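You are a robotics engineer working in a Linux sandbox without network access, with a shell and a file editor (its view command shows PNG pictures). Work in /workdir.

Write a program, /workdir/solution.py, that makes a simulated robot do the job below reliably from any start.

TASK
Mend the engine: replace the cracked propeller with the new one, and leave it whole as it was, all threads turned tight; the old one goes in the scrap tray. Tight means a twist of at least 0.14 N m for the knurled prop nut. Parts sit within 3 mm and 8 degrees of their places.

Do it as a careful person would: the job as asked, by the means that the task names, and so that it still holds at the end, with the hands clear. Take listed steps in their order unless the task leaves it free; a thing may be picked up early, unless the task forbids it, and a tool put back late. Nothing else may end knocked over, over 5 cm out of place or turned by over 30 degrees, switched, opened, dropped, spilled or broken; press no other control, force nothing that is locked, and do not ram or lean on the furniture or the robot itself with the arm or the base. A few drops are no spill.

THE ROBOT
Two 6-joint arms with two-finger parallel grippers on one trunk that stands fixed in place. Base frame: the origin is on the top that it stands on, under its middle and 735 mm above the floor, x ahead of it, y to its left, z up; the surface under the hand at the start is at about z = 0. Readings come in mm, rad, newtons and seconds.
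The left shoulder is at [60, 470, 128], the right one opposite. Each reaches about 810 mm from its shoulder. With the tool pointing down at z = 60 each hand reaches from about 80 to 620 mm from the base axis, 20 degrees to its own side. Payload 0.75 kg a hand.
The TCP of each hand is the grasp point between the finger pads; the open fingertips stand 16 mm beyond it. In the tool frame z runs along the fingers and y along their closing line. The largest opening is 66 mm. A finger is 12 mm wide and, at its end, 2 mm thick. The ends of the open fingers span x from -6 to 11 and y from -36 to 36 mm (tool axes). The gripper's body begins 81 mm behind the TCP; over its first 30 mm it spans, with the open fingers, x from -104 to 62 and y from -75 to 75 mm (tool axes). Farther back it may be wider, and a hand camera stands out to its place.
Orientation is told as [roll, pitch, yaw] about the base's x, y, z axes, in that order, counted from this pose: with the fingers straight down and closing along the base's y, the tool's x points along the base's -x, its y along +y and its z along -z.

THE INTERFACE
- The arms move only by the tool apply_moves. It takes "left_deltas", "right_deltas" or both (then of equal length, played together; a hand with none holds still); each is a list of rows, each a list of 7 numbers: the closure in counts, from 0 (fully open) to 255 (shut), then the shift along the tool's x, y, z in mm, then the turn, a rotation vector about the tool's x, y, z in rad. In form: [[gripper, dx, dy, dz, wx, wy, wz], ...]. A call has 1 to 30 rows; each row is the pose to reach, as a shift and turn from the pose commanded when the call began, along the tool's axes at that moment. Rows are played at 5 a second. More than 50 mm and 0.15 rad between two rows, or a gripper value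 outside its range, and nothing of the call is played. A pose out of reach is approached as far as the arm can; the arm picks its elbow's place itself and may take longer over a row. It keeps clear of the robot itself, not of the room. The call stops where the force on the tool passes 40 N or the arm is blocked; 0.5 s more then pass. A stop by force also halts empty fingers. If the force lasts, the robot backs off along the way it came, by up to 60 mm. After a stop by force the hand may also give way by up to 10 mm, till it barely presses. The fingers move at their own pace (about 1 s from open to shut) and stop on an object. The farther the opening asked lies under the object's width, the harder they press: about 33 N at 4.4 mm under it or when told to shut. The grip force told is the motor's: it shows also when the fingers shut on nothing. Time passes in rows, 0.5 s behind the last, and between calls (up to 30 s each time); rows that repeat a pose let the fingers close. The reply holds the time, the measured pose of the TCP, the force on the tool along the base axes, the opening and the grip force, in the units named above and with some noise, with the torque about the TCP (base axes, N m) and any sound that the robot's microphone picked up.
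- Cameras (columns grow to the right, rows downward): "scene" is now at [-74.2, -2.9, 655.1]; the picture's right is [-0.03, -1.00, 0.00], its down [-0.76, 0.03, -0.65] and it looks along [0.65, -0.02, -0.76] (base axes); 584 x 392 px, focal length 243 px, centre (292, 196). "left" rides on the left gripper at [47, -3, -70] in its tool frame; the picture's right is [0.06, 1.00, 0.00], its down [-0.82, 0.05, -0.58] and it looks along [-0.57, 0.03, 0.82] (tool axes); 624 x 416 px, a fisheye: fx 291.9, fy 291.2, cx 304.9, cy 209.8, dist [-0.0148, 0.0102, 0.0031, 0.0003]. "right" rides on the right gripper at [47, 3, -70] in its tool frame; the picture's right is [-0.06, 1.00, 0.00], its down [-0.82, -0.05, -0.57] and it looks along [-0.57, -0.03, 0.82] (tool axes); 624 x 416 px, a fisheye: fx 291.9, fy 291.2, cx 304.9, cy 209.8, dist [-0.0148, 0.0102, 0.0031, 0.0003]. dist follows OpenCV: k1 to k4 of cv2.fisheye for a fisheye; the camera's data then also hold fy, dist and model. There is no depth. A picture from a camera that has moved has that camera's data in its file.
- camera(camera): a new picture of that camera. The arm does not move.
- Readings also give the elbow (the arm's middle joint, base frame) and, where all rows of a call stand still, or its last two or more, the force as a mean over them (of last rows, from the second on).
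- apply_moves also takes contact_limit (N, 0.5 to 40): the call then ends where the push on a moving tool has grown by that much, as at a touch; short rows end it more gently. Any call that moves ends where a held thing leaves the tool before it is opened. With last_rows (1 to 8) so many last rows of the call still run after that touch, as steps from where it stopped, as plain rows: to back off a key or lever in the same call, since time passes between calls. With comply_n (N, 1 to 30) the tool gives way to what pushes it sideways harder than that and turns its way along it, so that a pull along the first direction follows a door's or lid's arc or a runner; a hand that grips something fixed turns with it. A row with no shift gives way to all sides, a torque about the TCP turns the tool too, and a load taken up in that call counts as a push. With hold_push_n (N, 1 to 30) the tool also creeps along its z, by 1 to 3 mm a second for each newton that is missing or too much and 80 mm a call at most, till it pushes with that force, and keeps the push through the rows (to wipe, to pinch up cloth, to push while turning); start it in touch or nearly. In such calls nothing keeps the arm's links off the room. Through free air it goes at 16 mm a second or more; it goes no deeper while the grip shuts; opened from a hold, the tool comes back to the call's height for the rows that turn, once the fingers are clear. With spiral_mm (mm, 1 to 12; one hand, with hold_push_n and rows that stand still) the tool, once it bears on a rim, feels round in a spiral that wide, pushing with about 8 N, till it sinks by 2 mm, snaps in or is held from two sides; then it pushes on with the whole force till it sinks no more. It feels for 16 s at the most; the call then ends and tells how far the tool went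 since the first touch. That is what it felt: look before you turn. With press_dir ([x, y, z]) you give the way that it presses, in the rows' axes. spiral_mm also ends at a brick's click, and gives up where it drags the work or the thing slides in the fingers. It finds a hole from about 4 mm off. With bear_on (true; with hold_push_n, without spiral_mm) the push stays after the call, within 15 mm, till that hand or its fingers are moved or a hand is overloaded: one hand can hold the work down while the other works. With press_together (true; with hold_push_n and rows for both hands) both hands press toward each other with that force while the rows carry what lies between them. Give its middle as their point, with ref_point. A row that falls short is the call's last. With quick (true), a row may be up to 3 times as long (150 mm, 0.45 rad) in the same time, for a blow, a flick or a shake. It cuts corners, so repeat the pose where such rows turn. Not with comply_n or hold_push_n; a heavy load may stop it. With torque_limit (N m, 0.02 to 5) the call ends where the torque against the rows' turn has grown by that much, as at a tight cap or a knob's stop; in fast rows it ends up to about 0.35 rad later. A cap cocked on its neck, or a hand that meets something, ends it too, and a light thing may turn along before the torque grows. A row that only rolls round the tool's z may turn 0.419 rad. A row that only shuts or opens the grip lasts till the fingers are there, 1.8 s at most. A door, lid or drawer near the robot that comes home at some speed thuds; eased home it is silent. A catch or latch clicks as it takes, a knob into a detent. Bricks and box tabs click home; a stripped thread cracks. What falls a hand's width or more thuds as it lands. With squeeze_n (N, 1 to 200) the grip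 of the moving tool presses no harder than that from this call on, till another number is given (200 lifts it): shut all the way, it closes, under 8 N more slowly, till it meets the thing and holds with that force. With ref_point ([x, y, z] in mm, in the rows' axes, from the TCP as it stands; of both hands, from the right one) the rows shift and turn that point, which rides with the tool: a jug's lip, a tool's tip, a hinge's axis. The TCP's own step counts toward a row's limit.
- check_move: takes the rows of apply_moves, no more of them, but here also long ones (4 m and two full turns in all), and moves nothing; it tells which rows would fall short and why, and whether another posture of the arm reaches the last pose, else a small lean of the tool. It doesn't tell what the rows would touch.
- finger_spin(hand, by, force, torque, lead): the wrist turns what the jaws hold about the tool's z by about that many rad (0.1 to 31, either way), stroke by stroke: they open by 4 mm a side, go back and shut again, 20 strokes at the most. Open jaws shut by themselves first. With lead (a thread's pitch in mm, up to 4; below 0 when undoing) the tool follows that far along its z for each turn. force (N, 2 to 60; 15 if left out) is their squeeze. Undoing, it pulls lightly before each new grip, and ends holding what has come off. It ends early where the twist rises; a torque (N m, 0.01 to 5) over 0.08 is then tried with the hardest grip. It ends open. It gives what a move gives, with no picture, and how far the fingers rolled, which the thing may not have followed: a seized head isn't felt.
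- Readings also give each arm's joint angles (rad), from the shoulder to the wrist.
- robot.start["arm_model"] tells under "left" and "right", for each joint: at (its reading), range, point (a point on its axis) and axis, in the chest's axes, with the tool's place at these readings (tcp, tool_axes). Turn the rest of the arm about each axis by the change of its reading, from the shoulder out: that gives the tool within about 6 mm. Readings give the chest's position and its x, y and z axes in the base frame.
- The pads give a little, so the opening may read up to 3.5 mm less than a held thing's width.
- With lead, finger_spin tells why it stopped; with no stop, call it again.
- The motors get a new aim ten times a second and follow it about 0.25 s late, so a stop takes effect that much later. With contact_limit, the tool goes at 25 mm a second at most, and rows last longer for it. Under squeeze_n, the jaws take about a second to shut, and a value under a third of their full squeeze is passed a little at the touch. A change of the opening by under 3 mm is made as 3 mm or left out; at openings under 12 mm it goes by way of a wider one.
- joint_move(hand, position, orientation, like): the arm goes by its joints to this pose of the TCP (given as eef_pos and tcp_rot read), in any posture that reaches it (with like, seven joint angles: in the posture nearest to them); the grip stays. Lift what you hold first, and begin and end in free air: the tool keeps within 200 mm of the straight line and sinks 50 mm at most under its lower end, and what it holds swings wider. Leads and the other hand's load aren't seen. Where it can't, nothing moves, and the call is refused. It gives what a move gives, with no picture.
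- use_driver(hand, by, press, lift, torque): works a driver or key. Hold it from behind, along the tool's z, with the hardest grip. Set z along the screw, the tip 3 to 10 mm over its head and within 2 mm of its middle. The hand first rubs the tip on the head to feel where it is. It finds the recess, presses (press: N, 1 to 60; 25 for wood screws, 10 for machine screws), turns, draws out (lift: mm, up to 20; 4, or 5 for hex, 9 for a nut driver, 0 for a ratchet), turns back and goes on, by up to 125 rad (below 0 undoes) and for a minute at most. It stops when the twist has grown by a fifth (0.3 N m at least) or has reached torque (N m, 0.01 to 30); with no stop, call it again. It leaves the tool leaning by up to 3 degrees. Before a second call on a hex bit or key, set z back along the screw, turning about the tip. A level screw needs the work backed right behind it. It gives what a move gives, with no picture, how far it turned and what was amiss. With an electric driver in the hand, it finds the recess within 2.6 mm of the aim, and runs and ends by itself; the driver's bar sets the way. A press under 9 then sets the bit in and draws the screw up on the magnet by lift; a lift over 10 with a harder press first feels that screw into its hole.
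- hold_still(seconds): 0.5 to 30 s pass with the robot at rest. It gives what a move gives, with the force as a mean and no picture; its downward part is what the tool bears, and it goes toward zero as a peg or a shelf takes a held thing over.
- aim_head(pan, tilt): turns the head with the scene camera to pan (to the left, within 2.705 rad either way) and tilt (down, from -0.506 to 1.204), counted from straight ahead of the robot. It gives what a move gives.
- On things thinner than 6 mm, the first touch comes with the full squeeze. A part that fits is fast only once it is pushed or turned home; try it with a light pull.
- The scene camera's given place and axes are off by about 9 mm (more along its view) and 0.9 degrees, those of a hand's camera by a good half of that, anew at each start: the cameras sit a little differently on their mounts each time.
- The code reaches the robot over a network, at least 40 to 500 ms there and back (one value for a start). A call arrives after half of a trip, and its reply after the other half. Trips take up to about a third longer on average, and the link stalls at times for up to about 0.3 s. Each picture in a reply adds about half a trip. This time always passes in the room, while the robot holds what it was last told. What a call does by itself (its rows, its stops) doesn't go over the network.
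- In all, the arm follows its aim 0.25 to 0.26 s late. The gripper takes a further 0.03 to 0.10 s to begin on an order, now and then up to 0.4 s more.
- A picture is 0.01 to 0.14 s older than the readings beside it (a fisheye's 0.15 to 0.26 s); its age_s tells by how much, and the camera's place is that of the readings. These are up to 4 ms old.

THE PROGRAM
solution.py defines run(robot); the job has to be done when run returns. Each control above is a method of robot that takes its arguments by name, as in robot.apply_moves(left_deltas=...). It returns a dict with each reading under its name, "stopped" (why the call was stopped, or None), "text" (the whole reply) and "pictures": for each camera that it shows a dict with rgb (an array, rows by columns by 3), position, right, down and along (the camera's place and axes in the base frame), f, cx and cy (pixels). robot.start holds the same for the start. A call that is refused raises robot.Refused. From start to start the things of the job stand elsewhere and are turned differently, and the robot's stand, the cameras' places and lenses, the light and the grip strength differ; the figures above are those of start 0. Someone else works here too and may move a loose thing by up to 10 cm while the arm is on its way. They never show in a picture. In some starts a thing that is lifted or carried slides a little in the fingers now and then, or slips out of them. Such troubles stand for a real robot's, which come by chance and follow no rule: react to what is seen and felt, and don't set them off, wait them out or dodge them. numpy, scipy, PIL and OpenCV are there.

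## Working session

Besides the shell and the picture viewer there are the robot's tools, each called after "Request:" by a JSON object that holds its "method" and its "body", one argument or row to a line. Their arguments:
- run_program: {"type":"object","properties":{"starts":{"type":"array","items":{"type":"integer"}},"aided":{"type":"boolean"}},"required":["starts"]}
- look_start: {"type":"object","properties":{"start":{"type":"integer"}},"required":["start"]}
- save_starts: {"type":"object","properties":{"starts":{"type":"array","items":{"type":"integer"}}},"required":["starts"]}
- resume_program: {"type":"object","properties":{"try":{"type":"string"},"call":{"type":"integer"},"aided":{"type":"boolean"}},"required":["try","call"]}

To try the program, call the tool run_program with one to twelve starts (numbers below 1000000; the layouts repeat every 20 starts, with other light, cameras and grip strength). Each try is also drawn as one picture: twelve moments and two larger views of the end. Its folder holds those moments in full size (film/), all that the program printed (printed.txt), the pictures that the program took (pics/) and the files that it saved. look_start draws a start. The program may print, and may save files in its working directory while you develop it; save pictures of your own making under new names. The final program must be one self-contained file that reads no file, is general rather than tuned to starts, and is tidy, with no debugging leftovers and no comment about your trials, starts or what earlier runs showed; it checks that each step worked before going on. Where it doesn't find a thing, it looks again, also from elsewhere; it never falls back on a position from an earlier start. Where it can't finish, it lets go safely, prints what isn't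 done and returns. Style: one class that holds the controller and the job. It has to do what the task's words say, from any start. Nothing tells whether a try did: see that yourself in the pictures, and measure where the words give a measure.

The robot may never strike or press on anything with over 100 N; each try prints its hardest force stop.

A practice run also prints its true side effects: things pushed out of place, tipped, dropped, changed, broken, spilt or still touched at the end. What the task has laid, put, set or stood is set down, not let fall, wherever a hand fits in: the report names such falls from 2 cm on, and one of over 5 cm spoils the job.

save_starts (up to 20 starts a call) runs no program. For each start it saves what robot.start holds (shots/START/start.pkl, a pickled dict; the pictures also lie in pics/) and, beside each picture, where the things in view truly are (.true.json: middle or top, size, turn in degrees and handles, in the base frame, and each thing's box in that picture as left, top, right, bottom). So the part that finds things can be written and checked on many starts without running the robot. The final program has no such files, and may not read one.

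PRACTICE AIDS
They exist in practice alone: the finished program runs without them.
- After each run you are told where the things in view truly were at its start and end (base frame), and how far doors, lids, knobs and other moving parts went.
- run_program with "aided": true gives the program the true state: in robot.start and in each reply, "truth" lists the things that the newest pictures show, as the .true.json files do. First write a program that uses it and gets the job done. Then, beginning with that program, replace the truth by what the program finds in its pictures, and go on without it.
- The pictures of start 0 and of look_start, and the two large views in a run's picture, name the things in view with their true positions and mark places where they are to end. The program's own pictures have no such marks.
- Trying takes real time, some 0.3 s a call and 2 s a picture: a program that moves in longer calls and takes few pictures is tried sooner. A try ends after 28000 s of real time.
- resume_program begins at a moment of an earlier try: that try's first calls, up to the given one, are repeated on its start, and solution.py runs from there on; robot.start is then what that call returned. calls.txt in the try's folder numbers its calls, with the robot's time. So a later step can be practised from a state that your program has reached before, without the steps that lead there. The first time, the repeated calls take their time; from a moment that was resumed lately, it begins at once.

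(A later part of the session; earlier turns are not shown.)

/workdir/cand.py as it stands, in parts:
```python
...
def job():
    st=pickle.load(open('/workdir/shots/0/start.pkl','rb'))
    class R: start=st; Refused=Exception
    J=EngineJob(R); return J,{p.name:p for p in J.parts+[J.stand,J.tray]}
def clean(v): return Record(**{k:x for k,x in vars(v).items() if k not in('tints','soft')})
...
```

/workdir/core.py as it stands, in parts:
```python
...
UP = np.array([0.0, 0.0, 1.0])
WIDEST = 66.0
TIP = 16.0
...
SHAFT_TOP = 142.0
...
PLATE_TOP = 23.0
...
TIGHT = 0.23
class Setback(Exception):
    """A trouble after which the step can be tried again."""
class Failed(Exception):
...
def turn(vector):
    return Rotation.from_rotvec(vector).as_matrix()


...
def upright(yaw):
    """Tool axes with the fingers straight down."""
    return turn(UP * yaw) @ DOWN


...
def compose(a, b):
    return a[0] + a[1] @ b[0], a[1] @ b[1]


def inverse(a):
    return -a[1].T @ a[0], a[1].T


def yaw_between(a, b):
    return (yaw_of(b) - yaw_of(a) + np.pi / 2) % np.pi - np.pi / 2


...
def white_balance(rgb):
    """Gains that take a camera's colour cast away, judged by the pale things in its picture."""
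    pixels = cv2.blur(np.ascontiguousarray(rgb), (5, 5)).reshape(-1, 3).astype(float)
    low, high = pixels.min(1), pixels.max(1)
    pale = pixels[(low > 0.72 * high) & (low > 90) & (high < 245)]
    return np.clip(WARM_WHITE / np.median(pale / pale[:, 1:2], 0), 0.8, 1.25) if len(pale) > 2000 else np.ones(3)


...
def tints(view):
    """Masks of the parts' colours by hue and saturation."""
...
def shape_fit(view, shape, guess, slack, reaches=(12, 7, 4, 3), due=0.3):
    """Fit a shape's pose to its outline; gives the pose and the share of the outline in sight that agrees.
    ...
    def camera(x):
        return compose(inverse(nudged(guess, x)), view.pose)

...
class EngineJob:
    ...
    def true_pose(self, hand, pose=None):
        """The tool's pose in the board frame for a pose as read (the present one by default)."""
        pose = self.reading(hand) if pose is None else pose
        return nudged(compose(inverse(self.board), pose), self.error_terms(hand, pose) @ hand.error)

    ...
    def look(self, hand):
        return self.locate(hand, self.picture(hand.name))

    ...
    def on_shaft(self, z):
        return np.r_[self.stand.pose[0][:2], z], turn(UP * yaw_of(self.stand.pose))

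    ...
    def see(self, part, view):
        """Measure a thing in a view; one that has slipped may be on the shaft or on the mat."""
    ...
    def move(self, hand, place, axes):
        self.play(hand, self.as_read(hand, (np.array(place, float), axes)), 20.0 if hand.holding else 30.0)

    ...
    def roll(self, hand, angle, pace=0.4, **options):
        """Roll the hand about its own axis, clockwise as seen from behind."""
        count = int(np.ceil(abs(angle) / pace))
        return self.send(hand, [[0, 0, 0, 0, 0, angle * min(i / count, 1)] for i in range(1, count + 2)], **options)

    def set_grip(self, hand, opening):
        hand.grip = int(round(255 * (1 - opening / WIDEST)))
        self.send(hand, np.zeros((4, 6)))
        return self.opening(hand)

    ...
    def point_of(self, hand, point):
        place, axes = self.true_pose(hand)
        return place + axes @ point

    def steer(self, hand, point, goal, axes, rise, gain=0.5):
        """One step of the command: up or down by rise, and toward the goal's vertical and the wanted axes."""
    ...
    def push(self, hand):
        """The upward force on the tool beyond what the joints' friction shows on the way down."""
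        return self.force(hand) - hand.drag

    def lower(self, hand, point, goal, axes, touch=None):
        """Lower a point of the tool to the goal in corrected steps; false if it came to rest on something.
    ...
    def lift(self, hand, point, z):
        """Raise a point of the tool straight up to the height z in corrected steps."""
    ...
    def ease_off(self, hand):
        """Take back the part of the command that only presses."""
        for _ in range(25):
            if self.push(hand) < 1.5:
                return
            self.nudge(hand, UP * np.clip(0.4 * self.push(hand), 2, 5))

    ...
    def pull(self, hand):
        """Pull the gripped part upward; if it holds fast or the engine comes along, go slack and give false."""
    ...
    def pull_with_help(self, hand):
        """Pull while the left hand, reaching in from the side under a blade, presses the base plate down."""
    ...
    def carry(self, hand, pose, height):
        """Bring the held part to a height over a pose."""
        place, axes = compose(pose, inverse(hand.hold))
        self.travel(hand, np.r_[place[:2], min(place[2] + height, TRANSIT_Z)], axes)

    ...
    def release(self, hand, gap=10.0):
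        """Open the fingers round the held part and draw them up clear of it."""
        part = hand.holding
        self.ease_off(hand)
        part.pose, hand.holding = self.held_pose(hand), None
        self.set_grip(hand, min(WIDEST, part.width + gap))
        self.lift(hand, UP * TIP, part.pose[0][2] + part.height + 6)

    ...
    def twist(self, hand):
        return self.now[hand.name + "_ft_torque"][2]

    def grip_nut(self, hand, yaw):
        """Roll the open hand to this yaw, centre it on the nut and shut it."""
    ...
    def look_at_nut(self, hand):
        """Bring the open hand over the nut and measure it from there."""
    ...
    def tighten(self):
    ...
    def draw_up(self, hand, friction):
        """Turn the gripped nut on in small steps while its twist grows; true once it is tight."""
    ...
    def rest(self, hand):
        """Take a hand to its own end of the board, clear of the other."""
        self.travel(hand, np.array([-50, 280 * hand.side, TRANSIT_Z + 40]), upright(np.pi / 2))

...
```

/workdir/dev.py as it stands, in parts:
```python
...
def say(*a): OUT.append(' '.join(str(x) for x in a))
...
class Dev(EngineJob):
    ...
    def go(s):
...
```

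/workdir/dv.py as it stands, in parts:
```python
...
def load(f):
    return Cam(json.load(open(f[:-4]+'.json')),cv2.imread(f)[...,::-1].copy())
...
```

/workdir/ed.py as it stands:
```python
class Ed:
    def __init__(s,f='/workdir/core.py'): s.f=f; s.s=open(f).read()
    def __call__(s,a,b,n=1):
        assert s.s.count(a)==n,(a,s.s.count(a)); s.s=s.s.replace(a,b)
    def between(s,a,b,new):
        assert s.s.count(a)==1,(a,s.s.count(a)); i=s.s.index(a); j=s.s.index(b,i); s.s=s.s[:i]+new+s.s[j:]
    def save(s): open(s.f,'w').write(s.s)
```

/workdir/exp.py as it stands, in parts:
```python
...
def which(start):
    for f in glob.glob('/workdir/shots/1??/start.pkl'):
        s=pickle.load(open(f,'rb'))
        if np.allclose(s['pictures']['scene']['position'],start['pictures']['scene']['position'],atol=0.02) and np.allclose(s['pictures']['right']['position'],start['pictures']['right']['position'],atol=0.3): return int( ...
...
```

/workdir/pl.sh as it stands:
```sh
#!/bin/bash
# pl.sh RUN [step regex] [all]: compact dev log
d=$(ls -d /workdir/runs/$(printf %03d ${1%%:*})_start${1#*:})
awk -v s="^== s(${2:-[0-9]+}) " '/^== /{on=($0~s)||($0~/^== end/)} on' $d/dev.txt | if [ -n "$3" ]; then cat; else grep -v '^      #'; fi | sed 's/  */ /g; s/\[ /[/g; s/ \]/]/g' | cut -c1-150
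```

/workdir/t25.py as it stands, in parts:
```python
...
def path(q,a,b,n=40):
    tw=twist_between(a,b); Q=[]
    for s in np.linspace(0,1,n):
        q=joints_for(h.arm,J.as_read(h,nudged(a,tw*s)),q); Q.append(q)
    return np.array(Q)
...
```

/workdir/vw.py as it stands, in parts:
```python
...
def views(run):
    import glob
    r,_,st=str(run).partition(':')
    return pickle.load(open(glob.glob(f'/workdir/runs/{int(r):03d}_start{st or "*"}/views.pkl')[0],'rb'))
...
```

View /tmp/m.png

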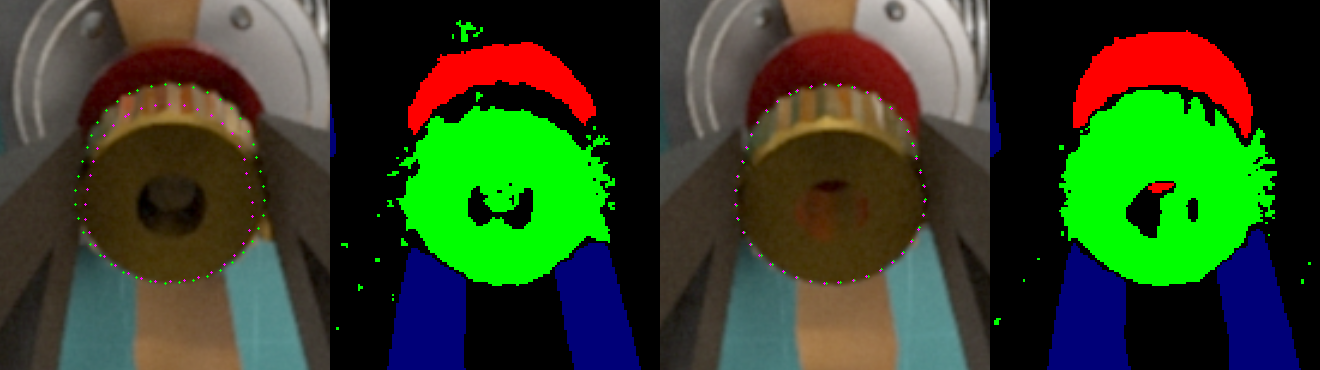

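```bash
cd /workdir && cat > t35.py <<'E'
from cand import *
np.set_printoptions(precision=2)
def mask(v,kind):
    tints(v); h,s,val=np.moveaxis(cv2.cvtColor(v.soft+1,cv2.COLOR_RGB2HSV),2,0)
    band=lambda a,b,c:(h>a)&(h<b)&(s>c)&(val>14)
    strict=band(24,135,np.interp(h,(24,33,38,48),(.88,.6,.48,.36)))|band(40,100,.08)&(val>240)
    v.tints['brass']=strict*1.+(strict|band(*kind) if kind else 0)
KINDS=[None,(30,135,.36),(22,135,.3),(17,135,.25),(17,135,.36)]
def held(d):
    J,P=job(); nut=P['prop nut']; V=pickle.load(open(d+'/views.pkl','rb')); out=[]
    G=white_balance([v for v in V if v.hand=='right'][0].rgb) if d[5:8]<'028' else 1
    for i,v in enumerate(V):
        if v.holding!='prop nut' or (d[5:],i)==('034_start206',50): continue
        v=clean(v); v.rgb=np.uint8(np.clip(v.rgb*G+.5,0,255)); r=[]
        for k in KINDS:
            mask(v,k); near=Record(**{**vars(v),'pose':compose(inverse(v.tool),v.pose),'fingers':(),'hidden':None})
            f=shape_fit(near,nut,v.hold,[6,1,6,.015,.06,0],(24,14,8,4,3)); r.append((f[1],np.linalg.norm(f[0][0]-v.hold[0])))
        out.append((d[5:],i,np.array(r)))
    return out
if __name__=='__main__':
    O=pickle.load(open('/tmp/nutz.pkl','rb')); J,P=job(); nut=P['prop nut']
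    for kind in KINDS:
        R=[]
        for d,i,z,st,v in O:
            mask(v,kind); p,s=shape_fit(v,nut,(np.r_[st[:2],z],np.eye(3)),[.2,.2,4,0,0,0]); R.append((z,v.tool[0][2]>175,p[0][2]-z,s))
        R=np.array(R); print(kind,*['%d%s %s'%(z,'NF'[f],np.percentile(R[(R[:,0]==z)&(R[:,1]==f),2],[0,10,50,100]).round(1)) for z,f in((126,0),(126,1),(134,0))],'sup',np.percentile(R[:,3],[0,5,50]))
    D=sorted(glob.glob('runs/02[48]_*')+glob.glob('runs/03[34]_*'))
    with Pool(2) as p: H=sum(p.map(held,D),[])
    A=np.array([h[2] for h in H])
    for j,k in enumerate(KINDS): print(k,'sup',np.percentile(A[:,j,0],[0,1,5,25,50]),'jump',np.percentile(A[:,j,1],[50,90,98,100]))
    for h in H:
        if h[2][:,1].max()>3.5: print(h[0],h[1],h[2].T.ravel())
E
python t35.py; ./pl.sh 34:205 2 all | sed -n '/#9[4-9] /p;/#10[0-3] /p' | cut -c1-110
```

```text
None 126N [-0.7 -0.5 -0.3  0.5] 126F [-0.8 -0.6 -0.2  0.2] 134N [-1.8 -1.4 -0.4  0.4] sup [0.49 0.53 0.65]
(30, 135, 0.36) 126N [-0.6 -0.4 -0.2  0.5] 126F [-0.8 -0.6 -0.2  0.3] 134N [-1.6 -1.1 -0.2  0.5] sup [0.51 0.56 0.71]
(22, 135, 0.3) 126N [-0.5 -0.3 -0.1  0.5] 126F [-0.8 -0.5 -0.1  0.4] 134N [-1.2 -0.9 -0.2  0.4] sup [0.57 0.64 0.78]
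(17, 135, 0.25) 126N [-0.2 -0.   0.2  0.5] 126F [-0.6 -0.5 -0.   0.5] 134N [-1.2 -0.8 -0.2  0.5] sup [0.69 0.73 0.85]
(17, 135, 0.36) 126N [-0.2 -0.   0.2  0.5] 126F [-0.6 -0.5 -0.   0.5] 134N [-1.2 -0.8 -0.2  0.5] sup [0.69 0.73 0.85]
None sup [0.47 0.51 0.63 0.76 0.82] jump [ 0.57  1.92  3.11 10.37]
(30, 135, 0.36) sup [0.55 0.62 0.72 0.79 0.84] jump [0.51 1.46 2.91 3.35]
(22, 135, 0.3) sup [0.64 0.69 0.73 0.79 0.85] jump [0.52 1.43 2.72 3.26]
(17, 135, 0.25) sup [0.68 0.71 0.74 0.79 0.85] jump [0.53 1.41 2.72 3.24]
(17, 135, 0.36) sup [0.66 0.71 0.74 0.79 0.84] jump [0.52 1.41 2.72 3.17]
028_start135 51 [0.58 0.74 0.86 0.85 0.85 4.97 0.5  0.52 0.49 0.49]
034_start206 49 [ 0.47  0.6   0.73  0.76  0.76 10.37  0.21  0.25  0.28  0.28]
034_start211 49 [0.49 0.55 0.7  0.81 0.8  9.73 3.35 0.35 0.36 0.35]
034_start213 50 [0.49 0.65 0.79 0.77 0.79 7.61 0.27 0.27 0.26 0.25]
 #94 r [-41.4 -3.7 145.6] cz6 Fz 0.8 Tz 0.02 op 34.7 
 #95 r [-41.4 -3.7 145.6] cz6 Fz 2.3 Tz 0.0 op 34.7 
 #96 r [-41.4 -3.7 145.7] cz6 Fz 1.5 Tz 0.0 op 34.7 
 #97 r [-41.5 -3.8 145.8] cz5 Fz 1.9 Tz 0.05 op 34.7 
 #98 r [-41.5 -3.8 142.8] cz8 Fz 2.0 Tz 0.01 op 21.1 
 TRUE #99 engine stand [-45. -5. 12. 6. 0.]
 TRUE #99 prop washer [-43. -5. 121. 6. 0.]
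 TRUE #99 knurled prop nut [-43. -5. 127. 224. 0.]
 TRUE #99 cracked propeller [-43. -5. 109. 6. 0.]
 #99 r [-45. -5. 143.5] cz8 Fz -0.1 Tz -0.04 op 21.1 
 #100 r [-44.4 -3.9 144.] cz7 Fz -1.1 Tz 0.02 op 35.2 
 #101 r [-42.9 -4.7 143.4] cz8 Fz -2.3 Tz 0.03 op 35.2 
 view10 #102 r sup52 sur [-0.3 -0.2 -0.1] tool [-43.1 -4.9 143.3]
 #103 r [-43.4 -5.4 143.7] cz9 Fz -3.6 Tz 0.02 op 35.2 
```

```bash
cd /workdir && cat > /tmp/e.py <<'E'
import sys; sys.path.insert(0,'/workdir')
from ed import Ed
rep=Ed()
rep('''        brass = band(24, 135, np.interp(hue, (24, 33, 38, 48), (0.88, 0.6, 0.48, 0.36)))
        glare = band(40, 100, 0.08) & (value > 240)
''','''        glare = band(40, 100, 0.08) & (value > 240)
        brass = glare | band(24, 135, np.interp(hue, (24, 33, 38, 48), (0.88, 0.6, 0.48, 0.36)))
''')
rep('''"brass": brass | glare, "grey"''','''"brass": 1.0 * brass + (glare | band(17, 135, 0.3)), "grey"''')
rep('''"""Masks of the parts' colours by hue and saturation."""''','''"""Masks of the parts' colours; brass, which mirrors what is near it, counts twice where it is pure."""''')
rep('''    weight = np.clip(slope - 0.5 * slope[peak], 0, None) * near
''','''    weight = (np.clip(slope - 0.5 * slope[peak], 0, None) + 1e-6) * near
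''')
rep.save()
E
python /tmp/e.py; cat > t36.py <<'E'
import glob,re,pickle,numpy as np
R=[]
for d in sorted(glob.glob('runs/02[3489]_*')+glob.glob('runs/03[3-9]_*')):
    L=open(d+'/dev.txt').read().split('\n'); log=pickle.load(open(d+'/log.pkl','rb'))
    S={}
    for l in L:
        m=re.match(r'\s*TRUE #(\d+) engine stand \[(.*)\]',l)
        if m: S[int(m[1])]=np.array(m[2].split(),float)
    st=[c for c in log if c[1]=='apply_moves' and 'right_deltas' in c[2] and c[2]['right_deltas'][0][0]==255 and c[2]['right_deltas'][-1][6]<-2]
    if not st or not S: continue
    n=st[0][0]; a=S[max(k for k in S if k<n)]; b=S[max(k for k in S if k<=n)]
    R.append((b[3]-a[3],np.hypot(*(b-a)[:2]).round(1),d[5:]))
print(len(R),sorted(R)[-10:])
E
python t36.py
```

```text
65 [(np.float64(0.0), np.float64(0.0), '034_start208'), (np.float64(0.0), np.float64(0.0), '034_start209'), (np.float64(0.0), np.float64(0.0), '034_start210'), (np.float64(0.0), np.float64(0.0), '034_start211'), (np.float64(0.0), np.float64(0.0), '034_start212'), (np.float64(0.0), np.float64(0.0), '034_start213'), (np.float64(0.0), np.float64(2.0), '033_start105'), (np.float64(1.0), np.float64(2.2), '024_start21'), (np.float64(1.0), np.float64(2.2), '028_start131'), (np.float64(6.0), np.float64(3.2), '034_start205')]
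```

```bash
cd /workdir && cat > solution.py <<'E'
import numpy as np
def run(robot):
    out=[]
    for i in range(22):
        o=robot.apply_moves(right_deltas=[[255,0,0,0,0,0,-0.03]]*2)
        T=robot.camera(camera='right')['truth']; T=T['things'] if isinstance(T,dict) else T
        y={t['name']:t['yaw'] for t in T if 'yaw' in t}
        out.append('%.2f/%s/%s'%(o['right_ft_torque'][2],y.get('engine stand'),y.get('knurled prop nut')))
    print(' '.join(out))
E
for s in 205 204 210; do ./pl.sh 34:$s 2 all | grep -m1 'op 2[12]'; done
```

```text
 #98 r [-41.5 -3.8 142.8] cz8 Fz 2.0 Tz 0.01 op 21.1 
 #87 r [-39.9 -0.8 146.9] cz11 Fz -1.1 Tz 0.02 op 21.3 
 #89 r [-39.9 -1. 145.2] cz11 Fz 2.6 Tz -0.01 op 21.2 
```

Request:
{"method": "resume_program", "body": {
  "try": "034_start205",
  "call": 98,
  "aided": true
}}

```text
start 205: the program ran to its end; ended at 147 s after 44 calls; force stops 0; side effects: en nut is still touched; picture: runs/035_start205/film.png
truly, at the start (base frame, mm): engine stand middle [328.0, -20.0, 77.0], turned -90.0 degrees; new propeller middle [440.0, -240.0, 26.0], turned -90.0 degrees; spinner cone middle [330.0, -20.0, 140.0], turned -90.0 degrees; cracked propeller middle [330.0, -20.0, 115.0], turned -90.0 degrees; scrap tray top [460.0, 185.0, 16.0], turned -90.0 degrees; teal project board middle [370.0, -20.0, 14.0], turned -90.0 degrees; scrap tray middle [460.0, 185.0, 23.0], turned -90.0 degrees; engine leaflet middle [639.0, -38.0, 133.0], turned -91.0 degrees
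truly, at the end (base frame, mm): engine stand middle [324.0, -25.0, 77.0], turned -88.0 degrees; new propeller middle [440.0, -240.0, 26.0], turned -90.0 degrees; prop washer middle [326.0, -25.0, 124.0], turned -88.0 degrees; knurled prop nut middle [326.0, -25.0, 133.0], turned -53.0 degrees; spinner cone middle [290.0, -301.0, 46.0], turned -90.0 degrees; cracked propeller middle [326.0, -25.0, 115.0], turned -88.0 degrees; scrap tray top [460.0, 185.0, 16.0], turned -90.0 degrees; teal project board middle [370.0, -20.0, 14.0], turned -90.0 degrees; scrap tray middle [460.0, 185.0, 23.0], turned -90.0 degrees; engine leaflet middle [639.0, -38.0, 133.0], turned -91.0 degrees
-0.18/-89.0/-89.0 -0.30/-89.0/-88.0 -0.30/-89.0/-87.0 -0.27/-89.0/-85.0 -0.25/-89.0/-84.0 -0.27/-89.0/-82.0 -0.20/-88.0/-80.0 -0.25/-88.0/-79.0 -0.21/-88.0/-77.0 -0.25/-88.0/-75.0 -0.17/-88.0/-73.0 -0.17/-88.0/-71.0 -0.12/-88.0/-70.0 -0.14/-88.0/-68.0 -0.09/-88.0/-66.0 -0.10/-88.0/-64.0 -0.03/-88.0/-62.0 -0.07/-88.0/-60.0 -0.03/-88.0/-59.0 -0.02/-88.0/-57.0 -0.06/-88.0/-55.0 0.00/-88.0/-53.0
```

```bash
cd /workdir && cat > /tmp/e.py <<'E'
import sys; sys.path.insert(0,'/workdir')
from ed import Ed
rep=Ed()
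rep('from itertools import product\n','from contextlib import contextmanager\nfrom itertools import product\n')
rep.between('    def pull_with_help(self, hand):','    def carry(self','''    @contextmanager
    def engine_held_down(self):
        """Meanwhile the left hand, reaching in from the side under a blade, presses on the base plate."""
        left, tip = self.left, UP * TIP
        sideways = turn(UP * np.radians(55)) @ turn([np.radians(-47), 0, 0]) @ upright(np.pi)
        spot, axes = compose(self.on_shaft(PLATE_TOP), (np.array([-22, 38, 0]), sideways))
        way_in = [(self.true_pose(left)[0], upright(0)),
                  (spot - axes @ tip + [-20, 150, 110], axes), (spot - axes @ tip + [-10, 25, 25], axes)]
        self.set_grip(left, 0)
        try:
            for pose in way_in:
                self.move(left, *pose)
                self.look(left)
            self.lower(left, tip, spot - UP * 5, axes, spot[2] + 5)
            if self.point_of(left, tip)[2] > spot[2] + 9:
                raise Setback("the left hand does not get down to the base plate")
            for _ in range(15):
                if self.push(left) < 22:
                    self.steer(left, tip, spot, axes, -3.0, 0.3)
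            yield
        finally:
            self.ease_off(left)
            self.lift(left, tip, spot[2] + 10)
            for pose in reversed(way_in):
                self.move(left, *pose)
            self.set_grip(left, WIDEST)
            self.rest(left)

    def draw_off(self, hand, part):
        """Lift the gripped part off the shaft, or let it go again if it does not come."""
        part.mounted, free = False, False
        try:
            free = self.pull(hand)
            if not free and part is self.cone:
                with self.engine_held_down():
                    free = self.pull(hand)
        finally:
            if not free and hand.holding:
                self.release(hand)
                part.mounted = True
        if not free:
            raise Setback("the %s does not come off" % part.name)
        self.lift(hand, hand.hold[0], SHAFT_TOP + 6)

''')
rep('''    def take_nut_off(self):''','''    def loosen(self, hand):
        """Ease the nut out of its tight seat; if the engine turns along, turn it back and hold it down."""
        self.grip_nut(hand, np.pi / 2)
        before = self.stand.pose
        self.roll(hand, -0.25, 0.03)
        if self.see(self.stand, self.look(hand)) and abs(yaw_between(before, self.stand.pose)) < 0.12:
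            self.roll(hand, -0.5, 0.03)
        else:
            self.roll(hand, 0.25, 0.03)
            self.stand.pose = before
            with self.engine_held_down():
                self.roll(hand, -1.0, 0.04)
        self.set_grip(hand, self.nut.wide)

    def take_nut_off(self):''')
rep('''            self.look_at_nut(hand)
            strokes = at_end = 0
''','''            self.look_at_nut(hand)
            self.loosen(hand)
            strokes = at_end = 0
''')
rep('''            tight = (stopped or nearly) and self.draw_up(hand, np.median(running) if running else 0.05)
''','''            friction = np.median(running) if running else 0.05
            tight = (stopped or nearly) and self.draw_up(hand, friction)
            if not tight and self.twist(hand) > friction + TIGHT / 2:
                with self.engine_held_down():
                    tight = self.draw_up(hand, friction)
''')
rep('''        """Turn the gripped nut on in small steps while its twist grows; true once it is tight."""
        twists = []
        while len(twists) < 16:
''','''        """Turn the gripped nut on in small steps while its twist grows; true once it is tight."""
        twists = []
        while len(twists) < 16 and sum(twist > TIGHT / 2 for twist in twists) < 9:
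''')
rep.save()
E
python /tmp/e.py; cat > t37.py <<'E'
import glob,pickle,numpy as np
for d in sorted(glob.glob('runs/028_*')+glob.glob('runs/034_*')):
    log=pickle.load(open(d+'/log.pkl','rb')); out=[]; prev=-5
    for n,k,a,o in log:
        if k=='apply_moves' and 'right_deltas' in a and a['right_deltas'][-1][1:]==[0,0,0,0,0,0.05]:
            if n!=prev+1: out=[]
            out.append(int(round(100*o['right_ft_torque'][2]))); prev=n; q=o['right_joint angles'][6]
    print(d[14:],*out,'q%.1f'%q,end=' | ')
E
python t37.py
```

```text
103 20 21 31 27 q0.8 | 117 19 21 24 28 25 29 41 q0.2 | 122 12 30 29 q-0.2 | 131 16 21 25 26 28 39 q-0.1 | 132 18 23 20 24 28 25 q-0.0 | 135 20 23 27 32 q-0.2 | 136 20 25 26 30 q0.1 | 138 21 25 27 q0.2 | 140 11 23 28 25 28 35 q-0.0 | 149 22 26 27 26 28 37 q-0.1 | 152 25 28 29 q-0.2 | 156 14 23 25 25 27 32 q0.3 | 202 26 29 30 q-0.2 | 203 14 23 31 30 q-0.0 | 204 16 20 26 25 26 26 33 q-0.0 | 205 17 18 26 24 28 26 31 q-0.1 | 206 17 21 22 29 31 q-0.1 | 207 20 22 26 29 q0.9 | 208 17 26 31 30 q-0.3 | 209 16 24 27 31 q0.8 | 210 22 18 28 31 q0.2 | 211 11 26 28 27 q-0.2 | 212 17 24 24 21 24 29 q-0.0 | 213 21 16 24 22 28 28 q-0.1 | 
```

```bash
cd /workdir && cat > /tmp/e.py <<'E'
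import sys; sys.path.insert(0,'/workdir')
from ed import Ed
rep=Ed()
rep.between('    def draw_off(self, hand, part):','    def carry(self','''    def draw_off(self, hand, part):
        """Lift the gripped part off the shaft; the cone may hold faster than the engine weighs."""
        part.mounted = not self.pull(hand)
        if part.mounted and part is self.cone:
            with self.engine_held_down():
                part.mounted = not self.pull(hand)
        if part.mounted:
            raise Setback("the %s does not come off" % part.name)
        self.lift(hand, hand.hold[0], SHAFT_TOP + 6)

''')
rep('''        self.ease_off(hand)
        if hand.grip == 255 and not hand.holding:
''','''        self.ease_off(hand)
        if hand.holding and hand.holding.mounted:
            hand.holding = None
        if hand.grip == 255 and not hand.holding:
''')
rep.save()
E
python /tmp/e.py; cat > exp2.py <<'E'
from dev import *
from exp import which
class Exp(Dev):
    def over(s):
        s.look_at_nut(s.right); core.TIGHT=s.want
        try: s.tighten()
        finally: core.TIGHT=0.23
    def roll(s,hand,angle,pace=0.4,**o):
        r=super().roll(hand,angle,pace,**o); say('   roll %.2f Tz %.2f'%(angle,s.twist(hand)))
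        if abs(angle)<1.1 and abs(angle)>.1: s.robot.camera(camera='right')
        return r
    def steps(s):
        S=super().steps(); s.nut.pose=(np.array([-40,0,126.]),np.eye(3))
        return S[:2]+[('over',s.over)]+S[2:3]
def run(robot):
    e=Exp(robot); e.want={105:.6,112:.5,102:.55}[which(robot.start)]; e.go()
E
echo "import sys; sys.path.insert(0,'/workdir')
from exp2 import run" > solution.py
```

```text
(no output)
```

Request:
{"method": "run_program", "body": {
  "starts": [105,112,102],
  "aided": true
}}

```text
start 105: the program ran to its end; ended at 605 s after 414 calls; force stops 0; side effects: none; picture: runs/036_start105/film.png
truly, at the start (base frame, mm): engine stand middle [328.0, -20.0, 77.0], turned -90.0 degrees; new propeller middle [440.0, -240.0, 26.0], turned -90.0 degrees; spinner cone middle [330.0, -20.0, 140.0], turned -90.0 degrees; cracked propeller middle [330.0, -20.0, 115.0], turned -90.0 degrees; scrap tray top [460.0, 185.0, 16.0], turned -90.0 degrees; scrap tray middle [460.0, 185.0, 23.0], turned -90.0 degrees; teal project board middle [370.0, -20.0, 14.0], turned -90.0 degrees; engine leaflet middle [639.0, -38.0, 133.0], turned -91.0 degrees
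truly, at the end (base frame, mm): engine stand middle [315.0, -24.0, 77.0], turned -114.0 degrees; new propeller middle [440.0, -240.0, 26.0], turned -90.0 degrees; prop washer middle [317.0, -25.0, 124.0], turned -114.0 degrees; knurled prop nut middle [316.0, -25.0, 133.0], turned -113.0 degrees; spinner cone middle [290.0, -300.0, 46.0], turned -90.0 degrees; cracked propeller middle [317.0, -25.0, 115.0], turned -114.0 degrees; scrap tray top [460.0, 185.0, 16.0], turned -90.0 degrees; scrap tray middle [460.0, 185.0, 23.0], turned -90.0 degrees; teal project board middle [370.0, -20.0, 14.0], turned -90.0 degrees; engine leaflet middle [639.0, -38.0, 133.0], turned -91.0 degrees
Trying again: the left arm was stopped: stopped in row 1 (right hand): the held thing left the tool; the commanded pose is now the measured one
Trying again: the left hand does not follow
Trying again: the left hand does not follow
Trying again: the left hand does not follow
Trying again: the left hand does not follow
Trying again: the left hand does not follow
Trying again: the left hand does not follow
Trying again: the left hand does not follow
Stopped: too many setbacks. Not done: over; take the nut off.
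The left hand is not clear: the left hand does not follow.

start 112: the program ran to its end; ended at 479 s after 368 calls; force stops 0; side effects: none; picture: runs/036_start112/film.png
truly, at the start (base frame, mm): engine stand middle [282.0, -81.0, 77.0], turned -89.0 degrees; new propeller middle [397.0, -300.0, 26.0], turned -89.0 degrees; spinner cone middle [284.0, -81.0, 140.0], turned -89.0 degrees; cracked propeller middle [284.0, -81.0, 115.0], turned -89.0 degrees; scrap tray top [412.0, 125.0, 16.0], turned -89.0 degrees; teal project board middle [324.0, -81.0, 14.0], turned -89.0 degrees; scrap tray middle [412.0, 125.0, 23.0], turned -89.0 degrees; engine leaflet middle [593.0, -70.0, 133.0], turned -90.0 degrees
truly, at the end (base frame, mm): engine stand middle [275.0, -85.0, 77.0], turned -94.0 degrees; new propeller middle [397.0, -300.0, 26.0], turned -89.0 degrees; prop washer middle [278.0, -85.0, 124.0], turned -94.0 degrees; knurled prop nut middle [328.0, -321.0, 19.0], turned 96.0 degrees; spinner cone middle [248.0, -361.0, 46.0], turned -89.0 degrees; cracked propeller middle [278.0, -85.0, 115.0], turned -94.0 degrees; scrap tray top [412.0, 125.0, 16.0], turned -89.0 degrees; teal project board middle [324.0, -81.0, 14.0], turned -89.0 degrees; scrap tray middle [412.0, 125.0, 23.0], turned -89.0 degrees; engine leaflet middle [593.0, -70.0, 133.0], turned -90.0 degrees
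The engine is mended.

start 102: the program ran to its end; ended at 624 s after 555 calls; force stops 0; side effects: none; picture: runs/036_start102/film.png
truly, at the start (base frame, mm): engine stand middle [328.0, -70.0, 77.0], turned -90.0 degrees; new propeller middle [440.0, -290.0, 26.0], turned -90.0 degrees; spinner cone middle [330.0, -70.0, 140.0], turned -90.0 degrees; cracked propeller middle [330.0, -70.0, 115.0], turned -90.0 degrees; scrap tray top [460.0, 135.0, 16.0], turned -90.0 degrees; teal project board middle [370.0, -70.0, 14.0], turned -90.0 degrees; scrap tray middle [460.0, 135.0, 23.0], turned -90.0 degrees; engine leaflet middle [644.0, -190.0, 133.0], turned -89.0 degrees
truly, at the end (base frame, mm): engine stand middle [312.0, -83.0, 77.0], turned -110.0 degrees; new propeller middle [439.0, -290.0, 26.0], turned -90.0 degrees; prop washer middle [314.0, -83.0, 124.0], turned -109.0 degrees; knurled prop nut middle [314.0, -83.0, 133.0], turned -106.0 degrees; spinner cone middle [289.0, -351.0, 46.0], turned -90.0 degrees; cracked propeller middle [314.0, -83.0, 115.0], turned -109.0 degrees; scrap tray top [460.0, 135.0, 16.0], turned -90.0 degrees; teal project board middle [369.0, -70.0, 14.0], turned -90.0 degrees; scrap tray middle [460.0, 135.0, 23.0], turned -90.0 degrees; engine leaflet middle [644.0, -190.0, 133.0], turned -89.0 degrees
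Stopped: the nut does not get tight. Not done: over; take the nut off.
```

```bash
cd /workdir && cat solution.py && cat exp2.py && cat pl.sh && wc -l core.py
```

```text
import sys; sys.path.insert(0,'/workdir')
from exp2 import run
from dev import *
from exp import which
class Exp(Dev):
    def over(s):
        s.look_at_nut(s.right); core.TIGHT=s.want
        try: s.tighten()
        finally: core.TIGHT=0.23
    def roll(s,hand,angle,pace=0.4,**o):
        r=super().roll(hand,angle,pace,**o); say('   roll %.2f Tz %.2f'%(angle,s.twist(hand)))
        if abs(angle)<1.1 and abs(angle)>.1: s.robot.camera(camera='right')
        return r
    def steps(s):
        S=super().steps(); s.nut.pose=(np.array([-40,0,126.]),np.eye(3))
        return S[:2]+[('over',s.over)]+S[2:3]
def run(robot):
    e=Exp(robot); e.want={105:.6,112:.5,102:.55}[which(robot.start)]; e.go()
#!/bin/bash
# pl.sh RUN [step regex] [all]: compact dev log
d=$(ls -d /workdir/runs/$(printf %03d ${1%%:*})_start${1#*:})
awk -v s="^== s(${2:-[0-9]+}) " '/^== /{on=($0~s)||($0~/^== end/)} on' $d/dev.txt | if [ -n "$3" ]; then cat; else grep -v '^      #'; fi | sed 's/  */ /g; s/\[ /[/g; s/ \]/]/g' | cut -c1-150
1527 core.py
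```

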